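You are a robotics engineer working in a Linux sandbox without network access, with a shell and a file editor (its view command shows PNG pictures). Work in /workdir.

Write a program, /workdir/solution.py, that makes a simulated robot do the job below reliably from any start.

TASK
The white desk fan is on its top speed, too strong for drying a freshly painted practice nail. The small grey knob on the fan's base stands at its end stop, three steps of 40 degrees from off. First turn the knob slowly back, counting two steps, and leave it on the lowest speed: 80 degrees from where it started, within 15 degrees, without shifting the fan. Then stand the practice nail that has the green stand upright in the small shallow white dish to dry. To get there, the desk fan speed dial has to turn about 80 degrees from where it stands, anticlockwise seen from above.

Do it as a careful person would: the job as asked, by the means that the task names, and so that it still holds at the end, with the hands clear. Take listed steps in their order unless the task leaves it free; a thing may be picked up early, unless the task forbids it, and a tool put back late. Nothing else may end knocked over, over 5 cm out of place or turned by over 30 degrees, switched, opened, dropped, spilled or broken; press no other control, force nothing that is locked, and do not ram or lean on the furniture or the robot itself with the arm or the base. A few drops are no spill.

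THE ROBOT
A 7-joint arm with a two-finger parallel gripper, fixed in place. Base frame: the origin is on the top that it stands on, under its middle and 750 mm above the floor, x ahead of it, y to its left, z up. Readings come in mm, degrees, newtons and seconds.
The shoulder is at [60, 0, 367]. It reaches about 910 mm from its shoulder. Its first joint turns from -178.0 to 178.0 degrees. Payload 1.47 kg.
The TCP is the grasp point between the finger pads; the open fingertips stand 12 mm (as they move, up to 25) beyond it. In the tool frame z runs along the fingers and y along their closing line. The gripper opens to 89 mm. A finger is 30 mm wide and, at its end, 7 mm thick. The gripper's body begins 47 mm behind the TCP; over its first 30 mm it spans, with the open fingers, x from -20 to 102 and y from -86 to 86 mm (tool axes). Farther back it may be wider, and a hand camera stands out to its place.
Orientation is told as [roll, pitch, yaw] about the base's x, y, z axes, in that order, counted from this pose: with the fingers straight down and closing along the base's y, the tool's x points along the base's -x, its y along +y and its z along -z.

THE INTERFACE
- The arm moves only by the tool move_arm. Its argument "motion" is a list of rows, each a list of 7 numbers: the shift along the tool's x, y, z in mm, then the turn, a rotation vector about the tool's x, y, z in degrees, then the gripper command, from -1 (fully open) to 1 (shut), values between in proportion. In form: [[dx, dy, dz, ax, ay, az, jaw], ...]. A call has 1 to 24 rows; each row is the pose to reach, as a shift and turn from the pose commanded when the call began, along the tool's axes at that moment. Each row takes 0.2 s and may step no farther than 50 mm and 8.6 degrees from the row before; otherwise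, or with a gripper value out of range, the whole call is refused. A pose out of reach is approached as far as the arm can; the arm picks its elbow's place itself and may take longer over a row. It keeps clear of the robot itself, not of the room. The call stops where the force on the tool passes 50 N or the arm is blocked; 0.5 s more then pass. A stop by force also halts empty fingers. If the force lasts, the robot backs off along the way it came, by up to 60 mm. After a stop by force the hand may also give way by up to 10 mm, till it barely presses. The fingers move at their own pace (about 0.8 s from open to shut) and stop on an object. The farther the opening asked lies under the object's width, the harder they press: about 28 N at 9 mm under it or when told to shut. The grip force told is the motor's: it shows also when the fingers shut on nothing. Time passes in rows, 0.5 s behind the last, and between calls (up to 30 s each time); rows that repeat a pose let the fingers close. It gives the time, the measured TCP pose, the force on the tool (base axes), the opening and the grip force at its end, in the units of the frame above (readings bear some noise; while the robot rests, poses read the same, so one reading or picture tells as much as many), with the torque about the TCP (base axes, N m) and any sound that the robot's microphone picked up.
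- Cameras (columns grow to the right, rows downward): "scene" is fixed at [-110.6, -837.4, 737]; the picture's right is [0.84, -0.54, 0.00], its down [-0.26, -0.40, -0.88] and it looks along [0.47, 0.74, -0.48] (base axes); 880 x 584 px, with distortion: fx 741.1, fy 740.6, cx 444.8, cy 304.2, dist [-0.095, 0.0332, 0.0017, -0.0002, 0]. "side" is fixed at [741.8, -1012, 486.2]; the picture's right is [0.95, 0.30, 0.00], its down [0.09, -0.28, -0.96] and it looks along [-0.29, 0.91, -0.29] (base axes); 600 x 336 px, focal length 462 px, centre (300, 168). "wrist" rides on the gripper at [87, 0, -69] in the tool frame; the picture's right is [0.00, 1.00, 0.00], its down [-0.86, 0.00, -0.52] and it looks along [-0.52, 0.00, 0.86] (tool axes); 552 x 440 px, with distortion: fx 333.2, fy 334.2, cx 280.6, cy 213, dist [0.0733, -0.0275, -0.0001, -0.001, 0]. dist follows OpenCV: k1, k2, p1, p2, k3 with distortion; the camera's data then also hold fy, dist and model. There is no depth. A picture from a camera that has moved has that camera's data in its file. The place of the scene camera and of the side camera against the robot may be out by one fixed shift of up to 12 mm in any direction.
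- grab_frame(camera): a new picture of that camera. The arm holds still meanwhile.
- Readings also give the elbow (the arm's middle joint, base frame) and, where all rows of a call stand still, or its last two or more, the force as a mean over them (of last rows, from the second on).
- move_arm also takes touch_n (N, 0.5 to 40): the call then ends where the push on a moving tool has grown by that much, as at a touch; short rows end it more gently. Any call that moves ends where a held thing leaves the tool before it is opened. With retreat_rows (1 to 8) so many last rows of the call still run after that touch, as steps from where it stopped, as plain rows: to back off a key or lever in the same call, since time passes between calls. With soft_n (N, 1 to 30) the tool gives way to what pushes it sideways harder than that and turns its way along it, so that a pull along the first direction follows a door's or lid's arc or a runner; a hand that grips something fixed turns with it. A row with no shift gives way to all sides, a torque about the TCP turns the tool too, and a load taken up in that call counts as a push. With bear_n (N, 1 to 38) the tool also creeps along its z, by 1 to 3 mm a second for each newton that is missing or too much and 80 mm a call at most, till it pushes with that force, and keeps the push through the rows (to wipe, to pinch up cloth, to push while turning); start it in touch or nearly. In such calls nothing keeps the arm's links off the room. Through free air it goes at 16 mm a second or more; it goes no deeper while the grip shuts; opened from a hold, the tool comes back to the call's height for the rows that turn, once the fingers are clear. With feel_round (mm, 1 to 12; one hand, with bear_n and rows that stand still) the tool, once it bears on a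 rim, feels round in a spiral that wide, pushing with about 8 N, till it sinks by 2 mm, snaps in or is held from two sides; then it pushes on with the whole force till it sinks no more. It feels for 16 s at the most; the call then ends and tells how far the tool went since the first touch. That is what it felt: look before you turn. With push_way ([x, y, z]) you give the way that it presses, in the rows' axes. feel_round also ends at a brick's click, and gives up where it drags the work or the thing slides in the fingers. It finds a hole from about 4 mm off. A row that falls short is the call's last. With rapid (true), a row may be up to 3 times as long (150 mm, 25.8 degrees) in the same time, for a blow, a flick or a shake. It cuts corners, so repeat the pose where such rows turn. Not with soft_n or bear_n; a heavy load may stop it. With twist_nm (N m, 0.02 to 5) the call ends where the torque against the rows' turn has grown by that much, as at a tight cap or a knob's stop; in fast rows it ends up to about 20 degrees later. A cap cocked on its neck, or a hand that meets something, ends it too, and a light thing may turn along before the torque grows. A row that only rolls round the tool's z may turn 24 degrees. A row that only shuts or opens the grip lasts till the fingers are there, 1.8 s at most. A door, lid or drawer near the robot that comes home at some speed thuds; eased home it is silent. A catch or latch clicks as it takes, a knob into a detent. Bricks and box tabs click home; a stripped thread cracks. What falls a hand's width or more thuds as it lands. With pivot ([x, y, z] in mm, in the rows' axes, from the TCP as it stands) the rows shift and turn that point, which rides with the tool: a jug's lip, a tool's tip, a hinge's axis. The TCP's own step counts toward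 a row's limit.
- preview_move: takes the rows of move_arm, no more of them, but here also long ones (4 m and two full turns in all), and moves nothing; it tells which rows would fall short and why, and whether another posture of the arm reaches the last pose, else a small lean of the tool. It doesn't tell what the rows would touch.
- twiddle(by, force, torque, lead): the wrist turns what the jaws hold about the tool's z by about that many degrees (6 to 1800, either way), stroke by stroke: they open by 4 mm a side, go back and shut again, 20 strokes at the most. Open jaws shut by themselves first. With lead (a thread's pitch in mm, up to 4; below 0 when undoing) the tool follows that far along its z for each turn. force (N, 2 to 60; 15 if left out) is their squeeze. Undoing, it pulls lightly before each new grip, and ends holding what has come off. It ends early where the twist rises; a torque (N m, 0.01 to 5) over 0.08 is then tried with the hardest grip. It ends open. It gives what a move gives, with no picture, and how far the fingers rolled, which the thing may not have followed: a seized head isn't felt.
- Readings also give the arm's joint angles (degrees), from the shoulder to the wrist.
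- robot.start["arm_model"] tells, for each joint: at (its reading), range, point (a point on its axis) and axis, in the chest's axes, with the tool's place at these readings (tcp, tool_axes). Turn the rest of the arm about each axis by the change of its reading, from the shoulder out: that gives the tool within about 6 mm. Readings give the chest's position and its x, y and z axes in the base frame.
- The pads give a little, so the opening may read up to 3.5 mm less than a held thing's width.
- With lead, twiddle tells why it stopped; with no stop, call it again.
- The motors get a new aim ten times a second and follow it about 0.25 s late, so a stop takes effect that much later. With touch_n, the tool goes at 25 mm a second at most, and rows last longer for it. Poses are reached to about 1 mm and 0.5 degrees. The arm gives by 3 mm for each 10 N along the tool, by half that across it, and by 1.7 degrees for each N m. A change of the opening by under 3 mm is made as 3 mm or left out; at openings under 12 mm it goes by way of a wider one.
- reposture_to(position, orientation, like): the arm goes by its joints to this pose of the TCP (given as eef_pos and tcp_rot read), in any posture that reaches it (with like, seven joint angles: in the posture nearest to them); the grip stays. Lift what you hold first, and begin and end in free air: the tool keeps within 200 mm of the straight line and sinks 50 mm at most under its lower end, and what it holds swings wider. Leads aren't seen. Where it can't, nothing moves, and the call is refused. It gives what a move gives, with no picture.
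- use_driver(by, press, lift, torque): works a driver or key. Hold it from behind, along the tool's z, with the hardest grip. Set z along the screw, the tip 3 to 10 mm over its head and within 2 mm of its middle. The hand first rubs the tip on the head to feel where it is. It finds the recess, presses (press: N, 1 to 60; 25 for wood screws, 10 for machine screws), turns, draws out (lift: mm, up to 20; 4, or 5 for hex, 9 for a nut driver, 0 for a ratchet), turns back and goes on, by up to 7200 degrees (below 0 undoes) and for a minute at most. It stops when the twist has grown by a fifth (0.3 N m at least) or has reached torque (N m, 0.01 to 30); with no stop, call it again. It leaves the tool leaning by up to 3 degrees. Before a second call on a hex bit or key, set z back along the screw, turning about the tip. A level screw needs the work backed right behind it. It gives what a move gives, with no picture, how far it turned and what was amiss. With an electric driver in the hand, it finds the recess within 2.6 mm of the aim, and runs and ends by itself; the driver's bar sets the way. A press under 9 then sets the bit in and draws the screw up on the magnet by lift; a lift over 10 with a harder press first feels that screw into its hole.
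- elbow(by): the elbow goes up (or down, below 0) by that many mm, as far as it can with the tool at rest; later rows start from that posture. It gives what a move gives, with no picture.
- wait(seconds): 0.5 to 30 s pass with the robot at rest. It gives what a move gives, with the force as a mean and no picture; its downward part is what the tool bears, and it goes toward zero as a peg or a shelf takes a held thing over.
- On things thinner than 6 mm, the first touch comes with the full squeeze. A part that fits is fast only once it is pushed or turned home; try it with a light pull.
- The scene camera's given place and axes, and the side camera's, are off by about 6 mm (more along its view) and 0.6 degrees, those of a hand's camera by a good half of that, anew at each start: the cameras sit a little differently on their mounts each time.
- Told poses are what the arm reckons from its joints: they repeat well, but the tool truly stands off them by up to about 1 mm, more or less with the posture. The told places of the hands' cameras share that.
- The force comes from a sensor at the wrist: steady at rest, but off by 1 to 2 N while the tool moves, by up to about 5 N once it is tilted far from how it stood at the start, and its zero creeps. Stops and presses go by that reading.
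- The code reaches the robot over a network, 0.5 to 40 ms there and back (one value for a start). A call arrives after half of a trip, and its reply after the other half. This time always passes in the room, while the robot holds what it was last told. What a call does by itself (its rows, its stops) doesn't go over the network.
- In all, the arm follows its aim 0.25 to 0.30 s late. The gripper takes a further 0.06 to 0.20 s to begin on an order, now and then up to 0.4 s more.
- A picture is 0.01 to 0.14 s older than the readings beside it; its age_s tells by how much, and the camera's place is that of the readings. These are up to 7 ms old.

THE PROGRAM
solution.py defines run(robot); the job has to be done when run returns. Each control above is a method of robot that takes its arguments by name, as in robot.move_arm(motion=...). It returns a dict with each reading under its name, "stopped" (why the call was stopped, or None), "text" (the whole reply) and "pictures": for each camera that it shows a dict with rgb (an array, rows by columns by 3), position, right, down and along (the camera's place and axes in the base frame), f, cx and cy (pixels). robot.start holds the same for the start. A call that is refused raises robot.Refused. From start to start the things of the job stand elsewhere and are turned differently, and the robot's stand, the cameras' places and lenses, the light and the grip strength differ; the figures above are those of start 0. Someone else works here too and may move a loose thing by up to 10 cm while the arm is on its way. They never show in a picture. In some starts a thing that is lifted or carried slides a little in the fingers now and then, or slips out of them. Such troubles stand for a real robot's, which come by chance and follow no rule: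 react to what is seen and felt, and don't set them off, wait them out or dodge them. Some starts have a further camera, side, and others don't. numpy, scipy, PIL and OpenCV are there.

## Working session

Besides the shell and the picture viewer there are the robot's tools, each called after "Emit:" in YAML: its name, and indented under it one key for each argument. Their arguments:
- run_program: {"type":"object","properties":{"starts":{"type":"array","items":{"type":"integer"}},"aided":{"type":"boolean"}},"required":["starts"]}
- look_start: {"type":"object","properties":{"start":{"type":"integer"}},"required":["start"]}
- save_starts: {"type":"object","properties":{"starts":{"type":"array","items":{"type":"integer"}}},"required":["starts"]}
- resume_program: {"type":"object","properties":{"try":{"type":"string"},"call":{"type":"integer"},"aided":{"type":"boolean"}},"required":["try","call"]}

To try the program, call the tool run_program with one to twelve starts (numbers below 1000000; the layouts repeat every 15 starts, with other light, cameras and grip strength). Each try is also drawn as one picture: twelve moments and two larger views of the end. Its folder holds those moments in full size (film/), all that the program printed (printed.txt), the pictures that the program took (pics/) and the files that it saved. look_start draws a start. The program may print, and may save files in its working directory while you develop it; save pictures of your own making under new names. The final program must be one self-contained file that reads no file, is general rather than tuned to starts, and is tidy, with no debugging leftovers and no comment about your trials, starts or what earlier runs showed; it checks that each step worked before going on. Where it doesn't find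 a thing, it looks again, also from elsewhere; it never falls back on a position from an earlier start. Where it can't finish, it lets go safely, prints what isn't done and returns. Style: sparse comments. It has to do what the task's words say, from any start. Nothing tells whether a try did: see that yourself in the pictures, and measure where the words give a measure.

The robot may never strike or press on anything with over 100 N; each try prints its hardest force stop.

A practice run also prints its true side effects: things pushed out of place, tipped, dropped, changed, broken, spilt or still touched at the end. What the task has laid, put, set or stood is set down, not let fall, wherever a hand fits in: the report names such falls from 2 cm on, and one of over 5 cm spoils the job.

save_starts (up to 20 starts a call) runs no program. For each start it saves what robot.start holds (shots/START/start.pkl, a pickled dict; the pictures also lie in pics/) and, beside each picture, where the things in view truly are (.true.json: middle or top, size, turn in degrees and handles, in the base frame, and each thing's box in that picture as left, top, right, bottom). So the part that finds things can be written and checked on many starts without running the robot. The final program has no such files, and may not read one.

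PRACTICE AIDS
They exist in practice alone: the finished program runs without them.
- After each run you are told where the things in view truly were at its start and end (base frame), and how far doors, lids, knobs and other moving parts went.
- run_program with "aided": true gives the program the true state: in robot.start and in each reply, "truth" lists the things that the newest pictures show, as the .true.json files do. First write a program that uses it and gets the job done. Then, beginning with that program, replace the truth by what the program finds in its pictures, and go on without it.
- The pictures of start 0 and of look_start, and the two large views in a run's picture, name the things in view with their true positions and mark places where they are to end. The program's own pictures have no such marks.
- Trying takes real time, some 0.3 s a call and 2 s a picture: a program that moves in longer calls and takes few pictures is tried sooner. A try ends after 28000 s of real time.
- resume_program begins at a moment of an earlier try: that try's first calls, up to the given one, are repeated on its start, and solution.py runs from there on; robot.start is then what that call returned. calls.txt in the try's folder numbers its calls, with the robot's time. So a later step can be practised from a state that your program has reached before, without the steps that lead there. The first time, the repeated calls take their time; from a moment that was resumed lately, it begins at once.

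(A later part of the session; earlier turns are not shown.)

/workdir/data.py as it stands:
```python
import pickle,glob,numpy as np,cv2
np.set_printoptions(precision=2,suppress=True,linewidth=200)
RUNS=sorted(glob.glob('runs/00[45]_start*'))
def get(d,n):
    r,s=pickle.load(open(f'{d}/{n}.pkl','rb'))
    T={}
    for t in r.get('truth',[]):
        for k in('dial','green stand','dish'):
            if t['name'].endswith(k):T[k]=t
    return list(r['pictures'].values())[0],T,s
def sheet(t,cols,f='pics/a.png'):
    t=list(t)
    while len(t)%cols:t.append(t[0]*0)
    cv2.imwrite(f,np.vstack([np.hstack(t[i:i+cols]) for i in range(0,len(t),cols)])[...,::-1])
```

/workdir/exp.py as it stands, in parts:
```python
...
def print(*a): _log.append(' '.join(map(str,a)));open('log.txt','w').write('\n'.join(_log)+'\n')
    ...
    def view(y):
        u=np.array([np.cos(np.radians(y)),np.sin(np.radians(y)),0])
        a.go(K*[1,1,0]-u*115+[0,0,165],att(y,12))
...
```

View /workdir/pics/a.png

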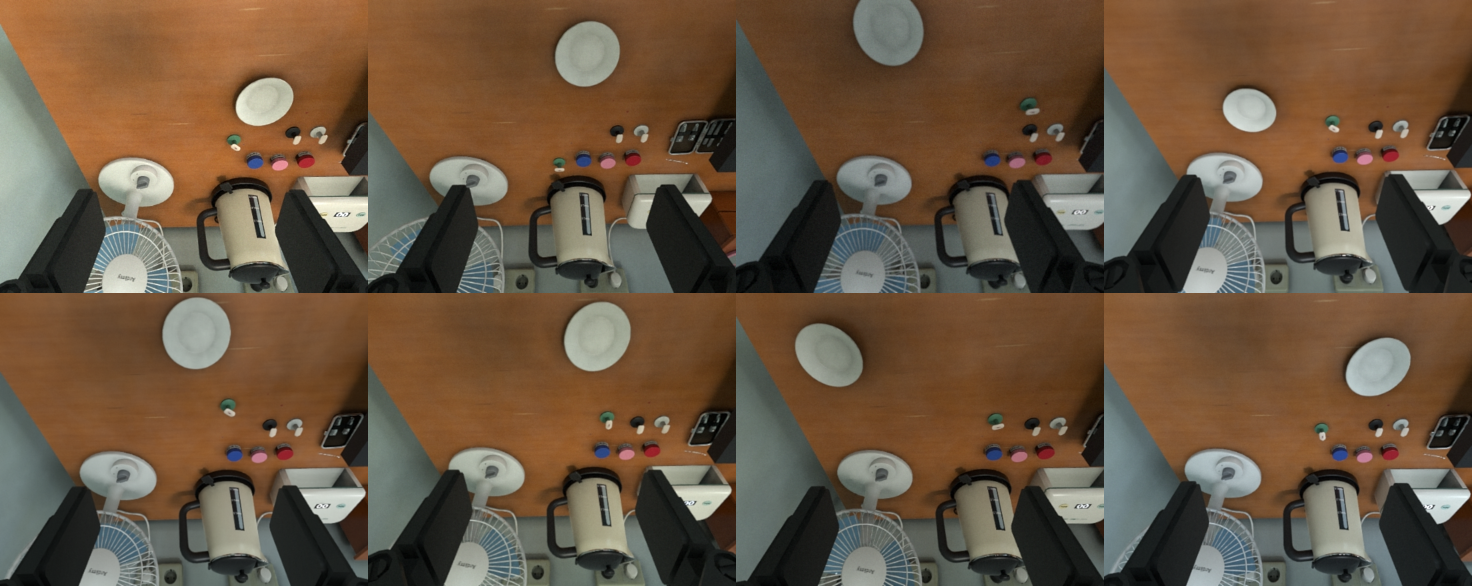

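```bash
cd /workdir; cat > vis.py <<'E'
import cv2
import numpy as np
from scipy.ndimage import map_coordinates
from scipy.optimize import least_squares
from scipy.spatial.transform import Rotation

def heading(deg):
    return np.array([np.cos(np.radians(deg)), np.sin(np.radians(deg)), 0.0])

def spin(deg):
    return Rotation.from_euler("z", deg, degrees=True).as_matrix()

def ring(rx, z, ry=None, n=36):
    a = np.linspace(0, 2 * np.pi, n, endpoint=False)
    return np.c_[rx * np.cos(a), (ry or rx) * np.sin(a), np.full(n, float(z))]

def box(hx, hy, z0, z1):
    return np.array([[x, y, z] for x in (-hx, hx) for y in (-hy, hy) for z in (z0, z1)], float)

class View:
    def __init__(self, pic, mount=np.zeros(6)):
        self.told_pos = np.array(pic["position"], float)
        self.told_axes = np.array([pic["right"], pic["down"], pic["along"]], float)
        self.focal = np.array([pic["f"], pic.get("fy", pic["f"])])
        self.centre = np.array([pic["cx"], pic["cy"]])
        self.dist = np.array(pic.get("dist", np.zeros(5)), float)
        self.remount(mount)
        rgb = cv2.GaussianBlur(np.asarray(pic["rgb"], np.float32), (0, 0), 0.8) + 4
        r, g, b = cv2.split(rgb)
        self.light = (r + g + b) / 3
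        self.blue = b
        self.cool = g - r
        self.rg, self.bg = np.log(r / g), np.log(b / g)

    def remount(self, mount):
        self.pos = self.told_pos + mount[:3] @ self.told_axes
        self.axes = Rotation.from_rotvec(mount[3:], degrees=True).as_matrix() @ self.told_axes

    def project(self, points):
        c = (np.asarray(points, float) - self.pos) @ self.axes.T
        depth = np.maximum(c[..., 2], 1.0)
        x, y = np.clip(c[..., 0] / depth, -1.5, 1.5), np.clip(c[..., 1] / depth, -1.5, 1.5)
        k1, k2, p1, p2, k3 = self.dist
        s = x * x + y * y
        gain = 1 + s * (k1 + s * (k2 + s * k3))
        u = x * gain + 2 * p1 * x * y + p2 * (s + 2 * x * x)
        v = y * gain + 2 * p2 * x * y + p1 * (s + 2 * y * y)
        return np.stack([u, v], -1) * self.focal + self.centre

def pick(image, uv, outside=0.0):
    return map_coordinates(image, [uv[..., 1], uv[..., 0]], order=1, cval=outside, output=np.float32)

def place(points, pose):
    return points @ spin(pose[2]).T + [pose[0], pose[1], 0]

def outline(view, parts, pose):
    hulls = []
    for part in parts:
        uv = view.project(place(part, pose)).astype(np.float32)
        order = cv2.convexHull(uv, returnPoints=False).ravel()
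        hulls.append((part[order], uv[order]))
    points, normals = [], []
    for k, (corners, uv) in enumerate(hulls):
        side = np.roll(uv, -1, 0) - uv
        length = np.linalg.norm(side, axis=1) + 1e-6
        ends = np.cumsum(length)
        at = np.arange(0.5, ends[-1], max(1.5, ends[-1] / 120))
        i = np.searchsorted(ends, at)
        t = (1 - (ends[i] - at) / length[i])[:, None]
        free = [all(cv2.pointPolygonTest(h, tuple(map(float, q)), True) < -0.3 for j, (_, h) in enumerate(hulls) if j != k)
                for q in uv[i] + t * side[i]]
        points.append((corners[i] + t * (np.roll(corners, -1, 0) - corners)[i])[free])
        normals.append((side[i][:, ::-1] * [1, -1] / length[i, None])[free])
    return np.vstack(points), np.vstack(normals)

def edges(image, uv, normals, reach):
    steps = np.arange(-reach - 0.75, reach + 0.8, 0.25)
    profile = pick(image, uv[:, None] + steps[:, None] * normals[:, None], np.nan)
    fall = np.nan_to_num(profile[:, :-6] - profile[:, 6:])
    best = fall.argmax(1)
    return uv + steps[3 + best, None] * normals, fall.max(1)
E
cat > dims.py <<'E'
from data import *
from vis import *
import sys
def knob(d): return [np.vstack([ring(d[0],36),ring(d[1],d[2])]),np.vstack([box(d[3],d[4],d[2],d[2]),box(d[3],d[5],d[6],d[6])])]
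def base(d): return [np.vstack([ring(d[0],0,d[1],48),ring(d[0],d[3],d[1],48)])+[d[2],0,0]]
def dish(d): return [np.vstack([ring(d[0],d[1],n=60),ring(d[0],d[1]-2,n=60)])]
def disc(d): return [np.vstack([ring(d[0],0),ring(d[0],d[1])])]
def run(model,d0,key,names,chan,sign,reach=(5,3,2)):
    S=[]
    for r in RUNS[:10]:
        vs=[]
        for n,ang in names:
            p,T,s=get(r,n);vs.append((View(p),np.r_[T[key]['centre'][:2],ang+(120-T[key]['now'] if model is knob else 0)]))
        S.append(vs)
    d=np.array(d0,float);M=np.zeros((len(S),6))
    for L in reach:
        ob=[]
        for k,vs in enumerate(S):
            for v,pose in vs:
                v.remount(M[k]);P,n=outline(v,model(d),pose);e,g=edges(sign*getattr(v,chan),v.project(place(P,pose)),n,L)
                ok=g>.3*np.percentile(g,70)
                V=np.vstack(model(d));part=np.concatenate([[i]*len(q) for i,q in enumerate(model(d))])
                # derivative of outline point by dims: nearest vertex
                idx=np.linalg.norm(P[:,None]-V,axis=2).argmin(1)
                ob.append((k,v,pose,P[ok],n[ok],e[ok],idx[ok],V))
        def f(x):
            V2=np.vstack(model(x[:len(d)]));m=x[len(d):].reshape(-1,6);r=[]
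            for k,v,pose,P,n,e,idx,V in ob:
                v.remount(m[k]);r.append(((v.project(place(P+(V2-V)[idx],pose))-e)*n).sum(1))
            return np.concatenate(r+[(m/[2,2,2,.3,.3,.3]).ravel(),(x[:len(d)]-d0)*.1])
        o=least_squares(f,np.r_[d,M.ravel()],loss='soft_l1',f_scale=.5,max_nfev=8)
        d=o.x[:len(d)];M=o.x[len(d):].reshape(-1,6);print(key,d,np.median(abs(o.fun)))
    print(M.std(0),M.mean(0))
    t=[]
    for k,v,pose,P,n,e,idx,V in ob[:10]:
        v.remount(M[k]);uv=v.project(place(P,pose));c=uv.mean(0).astype(int);h=int(np.ptp(uv,axis=0).max()*.7);z=300/(2*h)
        im=cv2.warpAffine(np.dstack([v.light]*3),np.array([[z,0,150-z*c[0]],[0,z,150-z*c[1]]]),(300,300)).astype(np.uint8)
        for q in uv:cv2.circle(im,tuple(((q-c)*z+150).round().astype(int)),1,(255,0,0),-1)
        t.append(im)
    return t
K=[('k25',-60),('k60',-60),('k95',-60),('e95',-60),('e60',-60)]
t=run(knob,[15.5,15,50,15,4,4,60],'dial',K,'light',-1,(7,4,3,2))[:5]
t+=run(base,[85,105,45,10],'dial',[(n,60) for n,_ in K[:3]],'blue',1,(14,8,4,2))[:5]
t+=run(dish,[55,24],'dish',[('d170',0),('survey2',0),('n_end',0)],'blue',1,(7,4,2))[:5]
t+=run(disc,[16,3],'green stand',[('n190',0),('n_at',0),('n85',0)],'cool',1,(9,4,2))[:5]
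sheet(t,5)
E
time python3 dims.py
```

```text
dial [15.45 15.04 50.03 14.94  3.99  4.12 60.18] 0.8093567288264598
dial [15.84 15.11 50.1  14.8   3.42  4.   61.15] 0.4815720349405967
dial [15.99 15.12 50.24 14.92  3.28  4.   61.4 ] 0.424887144301471
dial [16.01 15.1  50.27 14.94  3.21  4.03 61.38] 0.47720544144446597
[0.83 2.14 2.92 0.26 0.2  0.51] [-0.24 -1.4  -1.78 -0.    0.2   0.88]
dial [ 87.51 102.43  46.89  11.64] 1.3812592858311352
dial [104.06 105.38  63.69   9.79] 0.4749144254253317
dial [106.91 106.06  66.54   9.91] 0.392539407485361
dial [107.77 106.67  67.07   8.32] 0.3489277137977277
[2.92 2.44 2.6  0.27 0.57 0.55] [ 4.34  1.47  0.02 -0.83  0.92 -0.21]
dish [54.73 24.19] 0.7877984594793389
dish [54.3  25.36] 0.27874763922910606
dish [54.16 27.18] 0.21713638889798975
[2.04 2.35 2.43 0.33 0.32 0.27] [-0.58  1.3  -0.6  -0.01  0.04 -0.12]
green stand [15.74  4.36] 1.0246631977443266
green stand [15.95  4.57] 0.3652840433351574
green stand [15.96  4.33] 0.24167974639679818
[1.79 2.3  2.6  0.25 0.28 0.31] [-0.44 -0.69  1.27 -0.02  0.05 -0.11]
real	0m15.587s
user	0m21.374s
sys	0m0.480s
```

View /workdir/pics/a.png

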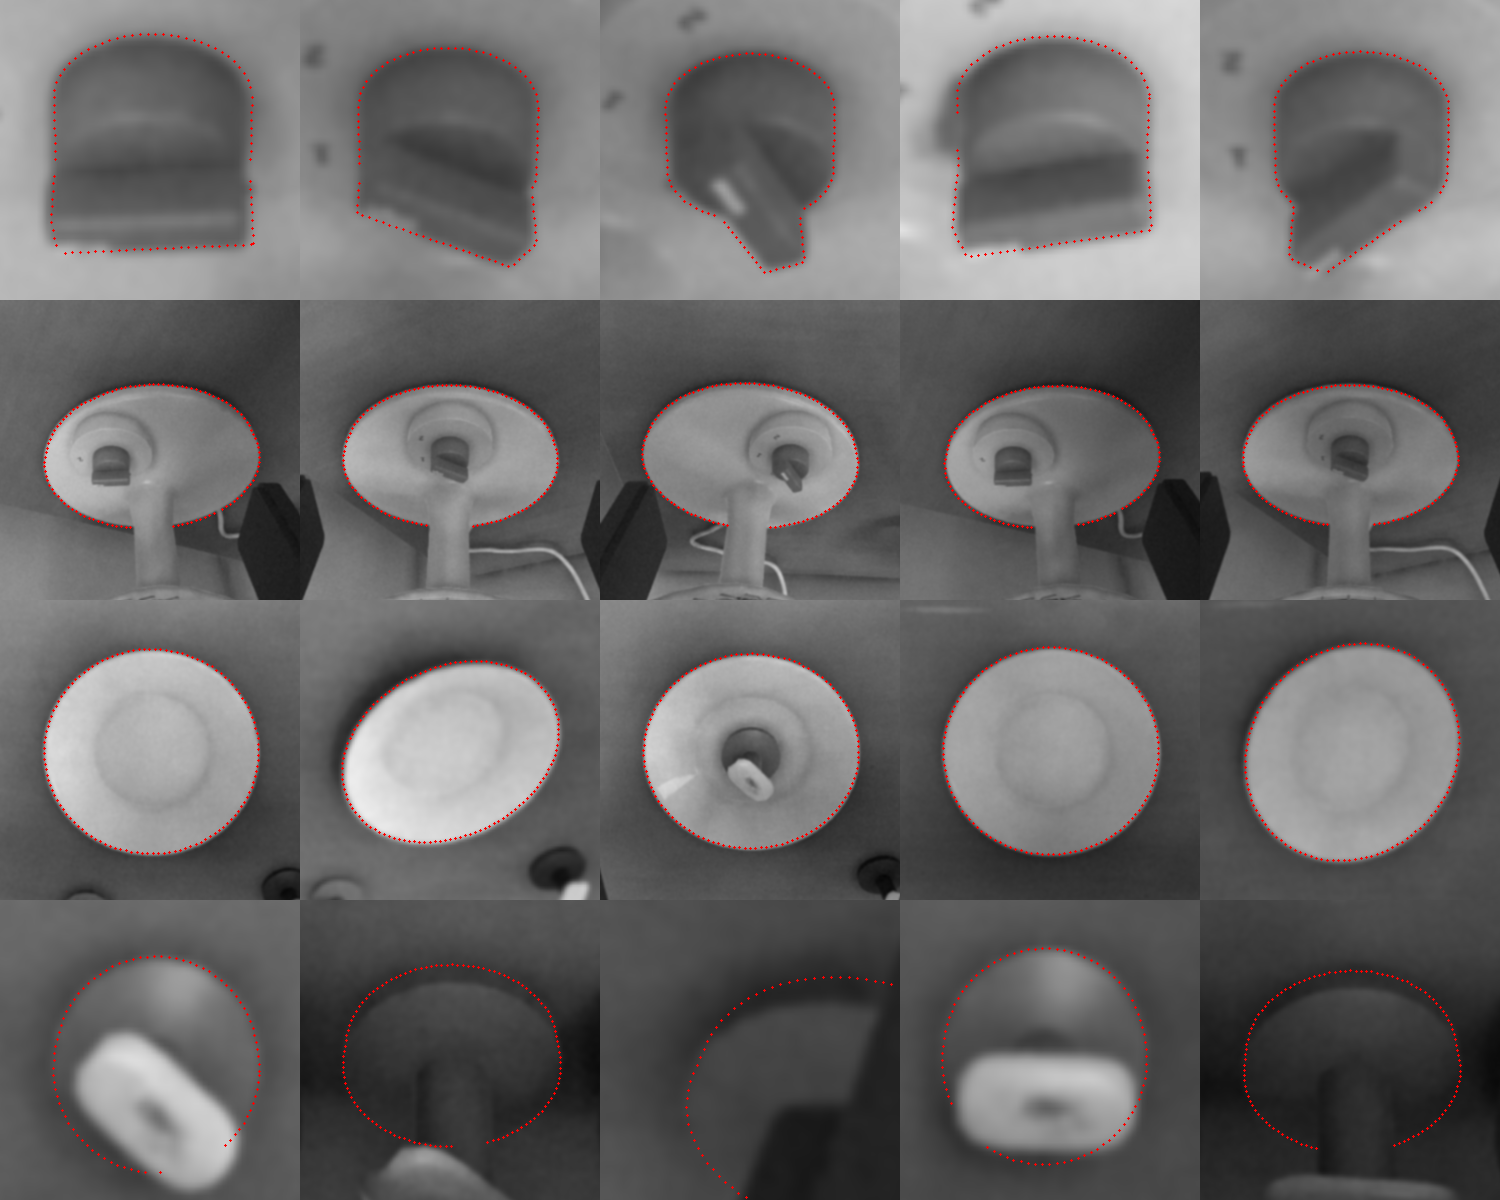

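```bash
cd /workdir; cat > main.py <<'E'
"""Turn the desk fan down to its lowest speed, then stand the green practice nail in the white dish."""
from collections import namedtuple

import cv2
import numpy as np
from scipy.ndimage import map_coordinates
from scipy.optimize import least_squares
from scipy.spatial.transform import Rotation

# Lengths are in mm, angles in degrees, forces in N; the desk top is z = 0.
STEP, STEPS = 40.0, 2
KNOB_WIDTH, KNOB_SEAT = 31.5, 36.0
FOOT_RADIUS, KNOB_TO_FOOT = 107.0, 67.5
DISH_RADIUS, DISH_RIM, DISH_FLOOR = 55.0, 24.0, 8.0
STAND_RADIUS, NAIL_HEIGHT = 16.0, 30.0

JAW_SPAN, FINGER_HALF = 89.0, 15.0
TIP_REACH = 25.0  # fingertips beyond the TCP when closed on the knob or the stand
KNOB_LEAN = 50.0  # keeps the hand clear of the fan's cage and the camera clear of the desk
UP = np.array([0.0, 0.0, 1.0])

HUB = np.array([470.0, -40.0, 340.0])
HUB_POSTURE = [42, -23, -50, 130, -8, 66, 93]  # elbow high, wrist roll far from its limits
FAN_LOOKS = [(HUB, 85, 22), (HUB, 55, 25), (HUB + [-40, 80, 0], 45, 15), (HUB, 120, 22), (HUB, 90, 0)]
DESK_LOOKS = [(HUB, 90, 0), (HUB + [-80, 140, -20], 90, 0), (HUB + [120, 20, -20], 90, 0), (HUB + [-110, -80, 0], 75, 0)]

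CELL = 2.0
GRID = np.stack([*np.meshgrid(np.arange(100, 900, CELL), np.arange(-300, 540, CELL), indexing="ij")], -1)


class Failed(Exception):
    pass


# ---------------------------------------------------------------- geometry

def toward(angle):
    return np.array([np.cos(np.radians(angle)), np.sin(np.radians(angle)), 0.0])


def bearing(vector):
    return np.degrees(np.arctan2(vector[1], vector[0]))


def spin(angle):
    return Rotation.from_euler("z", angle, degrees=True).as_matrix()


def tool_axes(roll_pitch_yaw):
    return Rotation.from_euler("xyz", roll_pitch_yaw, degrees=True).as_matrix() @ np.diag([-1.0, 1.0, -1.0])


def attitude(yaw, lean=0.0):
    """Fingers down and leaning toward `yaw`, with the camera on the opposite side."""
    return tool_axes([0, -lean, yaw])


def at(point, z):
    return np.array([point[0], point[1], z], float)


def apart(a, b):
    return float(np.hypot(a[0] - b[0], a[1] - b[1]))


def ring(radius, z, count=48):
    angles = np.linspace(0, 2 * np.pi, count, endpoint=False)
    return np.c_[radius * np.cos(angles), radius * np.sin(angles), np.full(count, float(z))]


def box(xs, ys, zs):
    return np.array([[x, y, z] for x in xs for y in ys for z in zs], float)


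def placed(points, pose):
    """Model points at a pose of (x, y, turn about the vertical)."""
    return points @ spin(pose[2]).T + at(pose, 0)


# A shape is a list of convex parts and the picture channel that falls off across its outline.
Shape = namedtuple("Shape", "parts channel")
KNOB = Shape([np.vstack([ring(16, KNOB_SEAT), ring(15.1, 50)]), box((-15, 15), (-3.8, 3.8), (50, 61))], "dark")
FOOT = Shape([np.vstack([ring(FOOT_RADIUS, 0), ring(FOOT_RADIUS, 9)])], "blue")
DISH = Shape([np.vstack([ring(DISH_RADIUS, DISH_RIM), ring(DISH_RADIUS - 1, DISH_RIM - 2)])], "blue")
STAND = Shape([np.vstack([ring(STAND_RADIUS, 0), ring(STAND_RADIUS, 4)])], "cool")


# ---------------------------------------------------------------- vision

class View:
    """A picture with its camera model and colour classes. `mount` corrects the camera's told pose."""

    def __init__(self, picture, mount=np.zeros(5)):
        self.told_place = np.array(picture["position"], float)
        self.told_axes = np.array([picture["right"], picture["down"], picture["along"]], float)
        self.focal = np.array([picture["f"], picture.get("fy", picture["f"])])
        self.centre = np.array([picture["cx"], picture["cy"]])
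        self.dist = np.array(picture.get("dist", np.zeros(5)), float)
        self.remount(mount)

        r, g, b = cv2.split(cv2.GaussianBlur(np.asarray(picture["rgb"], np.float32), (0, 0), 0.8) + 4)
        light, redness, blueness = (r + g + b) / 3, np.log(r / g), np.log(b / g)
        self.desk = (redness - blueness > 0.45) & (blueness < -0.15) & (redness > 0.15)
        level = np.median(light[self.desk]) if self.desk.any() else np.median(light)
        self.light, self.dark, self.blue, self.cool = light / level, -light / level, b / level, (g - r) / level
        self.lit = self.light > 0.55
        self.green = (redness < -0.2) & (blueness < 0.0) & (redness + blueness < -0.35) & (self.light > 0.2)
        self.white = (np.abs(redness) < 0.2) & (np.abs(blueness + 0.05) < 0.22) & (self.light > 0.75)
        self.pale = (redness > -0.15) & (blueness > -0.35) & (self.light > 0.7) & ~self.desk

    def remount(self, mount):
        self.place = self.told_place + mount[:3] @ self.told_axes
        self.axes = Rotation.from_rotvec([*mount[3:], 0], degrees=True).as_matrix() @ self.told_axes

    def project(self, points):
        local = (np.asarray(points, float) - self.place) @ self.axes.T
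        x, y = np.moveaxis(np.clip(local[..., :2] / np.maximum(local[..., 2:], 1.0), -1.5, 1.5), -1, 0)
        k1, k2, p1, p2, k3 = self.dist
        s = x * x + y * y
        gain = 1 + s * (k1 + s * (k2 + s * k3))
        u = x * gain + 2 * p1 * x * y + p2 * (s + 2 * x * x)
        v = y * gain + 2 * p2 * x * y + p1 * (s + 2 * y * y)
        return np.stack([u, v], -1) * self.focal + self.centre

    def sample(self, image, points):
        return pixels(image, self.project(points))

    def plan(self, image, z):
        """The image as seen from straight above, for things at height z."""
        return self.sample(image, np.dstack([GRID, np.full(GRID.shape[:2], z)]))


def pixels(image, uv, outside=0.0):
    return map_coordinates(image.astype(np.float32), [uv[..., 1], uv[..., 0]], order=1, cval=outside)


def outline(view, shape, pose):
    """Model points on the shape's silhouette, with their outward normals in the picture."""
    hulls = []
    for part in shape.parts:
        uv = view.project(placed(part, pose)).astype(np.float32)
        order = cv2.convexHull(uv, returnPoints=False).ravel()
        hulls.append((part[order], uv[order]))
    points, normals = [], []
    for corners, uv in hulls:
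        side = np.roll(uv, -1, 0) - uv
        length = np.linalg.norm(side, axis=1) + 1e-6
        ends = np.cumsum(length)
        marks = (np.arange(80) + 0.5) / 80 * ends[-1]
        i = np.searchsorted(ends, marks)
        t = (1 - (ends[i] - marks) / length[i])[:, None]
        outer = [all(cv2.pointPolygonTest(other, tuple(map(float, q)), True) < -0.3 for _, other in hulls if other is not uv)
                 for q in uv[i] + t * side[i]]
        points.append((corners[i] + t * (np.roll(corners, -1, 0) - corners)[i])[outer])
        normals.append((side[i, ::-1] * [1, -1] / length[i, None])[outer])
    return np.vstack(points), np.vstack(normals)


def edges(view, shape, pose, reach):
    """For each outline point, the strongest edge within `reach` pixels and whether it is a clear one."""
    points, normals = outline(view, shape, pose)
    uv = view.project(placed(points, pose))
    steps = np.arange(-reach - 1, reach + 1.1, 0.25)
    profile = pixels(getattr(view, shape.channel), uv[:, None] + steps[:, None] * normals[:, None], np.nan)
    fall = np.nan_to_num(profile[:, :-8] - profile[:, 8:])
    offset, strength = steps[4 + fall.argmax(1)], fall.max(1)
    clear = strength > max(0.04, 0.25 * np.percentile(strength, 75))
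    return points, normals, uv + offset[:, None] * normals, offset, clear


def support(view, shape, pose):
    """The share of the outline that lies on an edge in the picture."""
    *_, offset, clear = edges(view, shape, pose, 4)
    return float(np.mean(clear & (np.abs(offset) <= 1.5)))


def fit(views, shape, pose, reaches=(8, 4, 2), calibrate=False):
    """Pull the shape's outline onto the edges; with `calibrate` the camera's mount is fitted as well."""
    state = np.r_[pose, np.zeros(5 if calibrate else 0)].astype(float)
    slack = np.r_[100, 100, 100, 2.5, 2.5, 2.5, 0.3, 0.3][:len(state)]
    prior = state.copy()

    def residuals(trial, found):
        errors = [(trial - prior) / slack]
        for view, (points, normals, targets, _, clear) in zip(views, found):
            if calibrate:
                view.remount(trial[3:])
            error = ((view.project(placed(points, trial)) - targets) * normals).sum(1)[clear]
            errors.append(0.6 * np.sign(error) * np.sqrt(np.log1p(error ** 2)))
        return np.concatenate(errors)

    for reach in reaches:
        found = [edges(view, shape, state, reach) for view in views]
        state = least_squares(residuals, state, args=(found,), max_nfev=25).x
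        residuals(state, found)
    return state


def white_rounds(view, shape, radius, z):
    """Centres of white round things of this shape, the best first."""
    span = np.arange(-radius - 16, radius + 17, CELL)
    r = np.hypot(*np.meshgrid(span, span))
    white, lit = view.plan(view.white, z), view.plan(view.lit, z)
    score = 0
    for kernel, sign in ((r < radius - 4, 1), ((r > radius + 5) & (r < radius + 16), -1)):
        kernel = (kernel / kernel.sum()).astype(np.float32)
        seen = cv2.filter2D(lit, -1, kernel, borderType=cv2.BORDER_CONSTANT)
        share = cv2.filter2D(white, -1, kernel, borderType=cv2.BORDER_CONSTANT) / np.maximum(seen, 0.01)
        score = score + np.where(seen > 0.45, sign * share, -1)
    for _ in range(3):
        best = np.unravel_index(score.argmax(), score.shape)
        if score[best] < 0.5:
            return
        score[np.linalg.norm(GRID - GRID[best], axis=2) < radius] = 0
        pose = fit([view], shape, at(GRID[best], 0), (12, 6, 3))
        if support(view, shape, pose) > 0.5:
            yield at(pose, 0)


def find_dish(view):
    return next(white_rounds(view, DISH, DISH_RADIUS, DISH_RIM), None)


def find_fan(view):
    """The knob's place and the direction from it to the middle of the fan's foot."""
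    for foot in white_rounds(view, FOOT, FOOT_RADIUS, 9):
        angles = np.arange(-180, 180, 2)
        spots = np.array([foot - KNOB_TO_FOOT * toward(a) for a in angles])[:, None]
        knob = view.sample(view.light, spots + np.vstack([ring(4, 46, 6), ring(10, 46, 12)])).mean(1)
        around = np.percentile(view.sample(view.light, spots + ring(29, KNOB_SEAT)), 25, axis=1)
        contrast = (around - knob) / np.maximum(around, 0.75)
        if contrast.max() > 0.15:
            return spots[contrast.argmax(), 0], float(angles[contrast.argmax()])
    return None


def fit_knob(views, guess):
    """The knob's pose (x, y, direction of its ridge), trying the ridge all ways round."""
    poses = [fit(views, KNOB, at(guess, angle), (8, 4)) for angle in range(0, 180, 30)]
    return max(poses, key=lambda pose: sum(support(view, KNOB, pose) for view in views))


def green_spots(view):
    """Green patches of about the stand's size, as places on the desk, the largest first."""
    count, _, stats, middles = cv2.connectedComponentsWithStats((view.plan(view.green, 4) > 0.5).astype(np.uint8))
    areas = stats[:, cv2.CC_STAT_AREA] * CELL ** 2
    spots = [at(GRID[0, 0] + CELL * middles[k, ::-1], 0) for k in np.argsort(-areas) if k and 100 < areas[k] < 2500]
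    return [spot for spot in spots if view.sample(view.desk, spot + ring(75, 0)).mean() > 0.3]


def find_stand(view):
    return next(iter(green_spots(view)), None)


def upright_stand(view, spot, floor):
    """The stand's exact place if it stands flat near `spot` with the nail above it."""
    shape = Shape([part + floor * UP for part in STAND.parts], STAND.channel)
    spot = view.place + (at(spot, 4) - view.place) * (view.place[2] - 4 - floor) / (view.place[2] - 4)
    pose = fit([view], shape, at(spot, 0), (14, 7, 3))
    disc = view.sample(view.green, at(pose, floor) + ring(12, 4)).mean()
    nail = view.sample(view.pale, at(pose, floor) + ring(4.5, NAIL_HEIGHT)).mean()
    if support(view, shape, pose) > 0.5 and disc > 0.45 and nail > 0.5:
        return at(pose, floor)
    return None
E
cat > tv.py <<'E'
from data import *
import main as m, time
E=[]
for d in RUNS:
    t0=time.process_time()
    p,T,s=get(d,'survey');K=np.array(T['dial']['centre'])
    f=m.find_fan(m.View(p))
    vs=[m.View(get(d,n)[0]) for n in('k25','k95','k60')]
    fs=[m.find_fan(v) for v in vs]
    g=np.mean([x[0] for x in fs if x],0)
    k0=m.fit_knob(vs[2:],g)
    st=m.fit(vs,m.KNOB,k0,(8,4,2,2),True);mount=st[3:]
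    foot=m.fit(vs,m.FOOT,st[:3]+67.5*m.toward(fs[2][1]))
    es=[m.View(get(d,n)[0],mount) for n in('e95','e60')];Te=get(d,'e60')[1]
    k1=m.fit_knob(es,st)
    pv=m.View(get(d,'pre')[0],mount)
    print(d[-2:],f and (f[0]-K)[:2].round(0),f and f[1],[x and x[1] for x in fs],(st[:2]-K[:2]).round(1),round(st[2]%180,1),'h',round(m.bearing(foot-st[:3]),1),mount.round(1),np.round([m.support(v,m.KNOB,st) for v in vs]+[m.support(pv,m.KNOB,st),m.support(pv,m.FOOT,foot)],2),'turn err',round((k1[2]-st[2])%180-(120-Te['dial']['now']),1),(k1-st[:3])[:2].round(1),round(time.process_time()-t0,1))
    o='      '
    for n in('survey2','d170','n_over','n_end'):
        p,T,s=get(d,n);x=m.find_dish(m.View(p,mount));o+=f"{None if x is None else (x-T['dish']['centre'])[:2].round(1)} "
    o+='| '
    for n in('survey2','n190','n85','n_at','n_end'):
        p,T,s=get(d,n);v=m.View(p,mount);sp=m.green_spots(v)
        x=m.upright_stand(v,sp[0],8 if n=='n_end' else 0) if sp else None
        o+=f"{len(sp)}{None if x is None else (x-T['green stand']['centre'])[:2].round(1)} "
    print(o)
E
python3 tv.py
```

```text
t1 [5. 9.] 64.0 [60.0, 64.0, 64.0] [ 0.3 -1.7] 116.6 h 60.5 [-1.3 -3.5  0.8 -0.3  0.2] [1.   0.99 0.93 0.26 0.24] turn err 1.3 [0.2 0. ] 0.8
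      [ 1.2 -1. ] [ 0.6 -2.1] None [ 0.2 -2.3] | 1[ 1.6 -0. ] 1[ 0.3 -1.7] 1None 1[ 0.3 -1.5] 1[ 0.5 -1.2] 
14 [2. 2.] 62.0 [64.0, 64.0, 62.0] [-0.7  0.8] 117.3 h 60.0 [-0.7  0.   1.  -0.1  0.1] [1.   0.99 0.86 0.49 0.16] turn err -6.6 [-2.4 -0. ] 0.8
      [-1.4  0.3] [-3.2 -0.4] [-3.4 -0.3] [-2.9 -0.5] | 1[0.7 1.2] 1None 1None 1[-3.6 -0.4] 1[-2.5  1. ] 
t3 [1. 5.] 64.0 [64.0, 64.0, 62.0] [-0.   1.9] 117.0 h 61.2 [-0.1  0.  -1.9 -0.   0.1] [1.   1.   0.94 0.13 0.08] turn err -0.2 [-0.1 -1. ] 0.8
      [-0.1  1.1] [0.2 0.2] None [ 0.9 -0. ] | 1[-1.6  0.8] 1None 1[0.6 1.1] 1[1.  0.4] 1[0.5 0.7] 
t8 [  0. -10.] 64.0 [None, 66.0, 62.0] [ 0.1 -0.9] 116.7 h 60.9 [-0.5  3.2 -1.8  0.2  0.1] [0.99 1.   0.94 0.52 0.21] turn err 1.2 [-0.2  0.2] 0.7
      [ 1.1 -2.2] [ 0.6 -1.6] [ 0.1 -0.9] [ 0.5 -1.9] | 1[ 1.  -2.7] 1None 1[ 0.3 -0.7] 1[ 0.1 -0.5] 1[ 0.9 -1.1] 
15 [ 8. 11.] 64.0 [64.0, 64.0, 64.0] [ 0.5 -1.3] 116.7 h 60.9 [ 0.9 -4.1  0.1 -0.3 -0. ] [1.   1.   0.93 0.39 0.28] turn err 2.5 [-0.3 -0.1] 0.9
      [ 1.3 -3.2] [ 0.2 -2.3] [ 0.4 -1.3] [ 0.7 -2.1] | 1[ 0.7 -2.8] 1[ 1.1 -1.1] 1None 1[ 1.1 -0.6] 1[ 0.9 -1.2] 
19 [ 4. -4.] 64.0 [62.0, 64.0, 62.0] [-0.5 -0.5] 116.9 h 60.7 [ 0.8  1.8 -2.8  0.1 -0. ] [0.97 1.   0.92 0.27 0.24] turn err -1.2 [-0.   0.6] 0.8
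      [-0.2 -0.2] [-0.5 -1.2] None [-0.6 -1.3] | 1[-0.1  0.7] 1[-0.4 -0.3] 1[-1.1 -0.4] 1[-0.7 -0.6] 1[-0.6 -0.4] 
20 [-0. 12.] 64.0 [64.0, 64.0, 62.0] [-1.   0.4] 117.0 h 61.3 [-1.3 -3.8  1.9 -0.3  0.1] [1.   1.   0.96 0.59 0.18] turn err 0.1 [-0.3  0. ] 0.8
      [-0.9 -0.3] [-0.9 -0.5] [-0.3 -0. ] [-0.3 -0.6] | 1[-2.2 -0.9] 1[-0.7 -0.3] 1[-0.6  0.2] 1[-0.1  0.6] 1[ 4.8 -8.1] 
21 [7. 1.] 64.0 [64.0, 64.0, 62.0] [ 0.3 -0.8] 116.0 h 60.3 [-0.  -2.5  1.  -0.2  0.1] [1.   1.   0.98 0.29 0.08] turn err 1.5 [-1.6 -0.5] 0.7
      [-0.5 -2.1] [-0.8 -2. ] [-0.8 -0.6] [-0.6 -1.9] | 1[ 1.4 -2.8] 2[-0.9 -1.8] 1[-0.6 -0.7] 1None 1[-0.4 -0.9] 
22 [ 9. -1.] 64.0 [64.0, 64.0, 62.0] [ 0.3 -0.1] 116.7 h 60.6 [ 1.3  0.4  2.1 -0.  -0. ] [1.   0.99 0.93 0.19 0.12] turn err -2.9 [-0.4  0.1] 0.7
      [ 0.2 -1.4] [-0.2 -1.2] [-0.8 -0.4] [-0.5 -0.7] | 1[ 0.6 -0.5] 2[-0.2 -0.8] 1[-0.4 -0.1] 1[-0.5  0.4] 1[-0.6  0.6] 
24 [9. 3.] 64.0 [64.0, None, 62.0] [-0.9  0.8] 116.3 h 60.6 [ 0.5 -0.9  4.1 -0.1  0.1] [0.96 0.97 0.99 0.46 0.1 ] turn err 1.0 [-0.1  0.1] 0.8
      [ 0.1 -2.5] [-0.8 -0.9] [-1.2  0. ] [-1.2 -0.5] | 1[-0.1 -1. ] 2None 1[-1.2 -0. ] 1None 1[-0.7  0. ] 
25 [4. 2.] 64.0 [64.0, 64.0, 62.0] [-1.  -0.6] 115.9 h 61.0 [ 1.6  1.2  1.6  0.1 -0.1] [1.   1.   0.98 0.64 0.24] turn err 0.4 [ 0.1 -0.2] 0.7
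      [-1.4 -0.3] [-1.5 -1.6] [-1.1 -2.4] [-1.2 -2. ] | 1[-2.   1.7] 1[-1.3 -1.2] 1[-0.5 -2.1] 1[-0.6 -2.3] 1[-1.  -0.4] 
26 [4. 9.] 64.0 [64.0, 64.0, 64.0] [ 1.  -2.6] 115.9 h 60.9 [-1.5 -3.  -2.3 -0.2  0.2] [1.   1.   0.97 0.65 0.08] turn err 1.6 [0.  0.9] 0.7
      [ 2.2 -2.2] [ 1.4 -2. ] [ 0.6 -2.4] [ 0.8 -2.3] | 1[ 2.  -1.4] 2[ 1.7 -1.5] 1[ 1.2 -1.1] 1None 1[ 0.5 -0.8] 
27 [7. 2.] 64.0 [64.0, 64.0, 62.0] [-1.  -0.5] 115.2 h 60.2 [ 0.2 -0.3  0.7 -0.   0. ] [1.   0.99 0.98 0.17 0.25] turn err 1.0 [-0.1  0.1] 0.8
      [-0.5 -2.5] [-1.3 -2. ] [-1.4 -1.6] [-1.7 -1.6] | 1[0.7 0.2] 1[-1.2 -1.1] 1[-3.5 -1.1] 1[-2.4 -1.4] 1[-1.8 -0.8] 
numpy/_core/fromnumeric.py:3860: RuntimeWarning: Mean of empty slice.
  return _methods._mean(a, axis=axis, dtype=dtype,
numpy/_core/_methods.py:144: RuntimeWarning: invalid value encountered in scalar divide
  ret = ret.dtype.type(ret / rcount)
Traceback (most recent call last):
  File "/workdir/tv.py", line 11, in <module>
    k0=m.fit_knob(vs[2:],g)
  File "/workdir/main.py", line 239, in fit_knob
    poses = [fit(views, KNOB, at(guess, angle), (8, 4)) for angle in range(0, 180, 30)]
                              ~~^^^^^^^^^^^^^^
  File "/workdir/main.py", line 59, in at
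    return np.array([point[0], point[1], z], float)
                     ~~~~~^^^
IndexError: invalid index to scalar variable.
```

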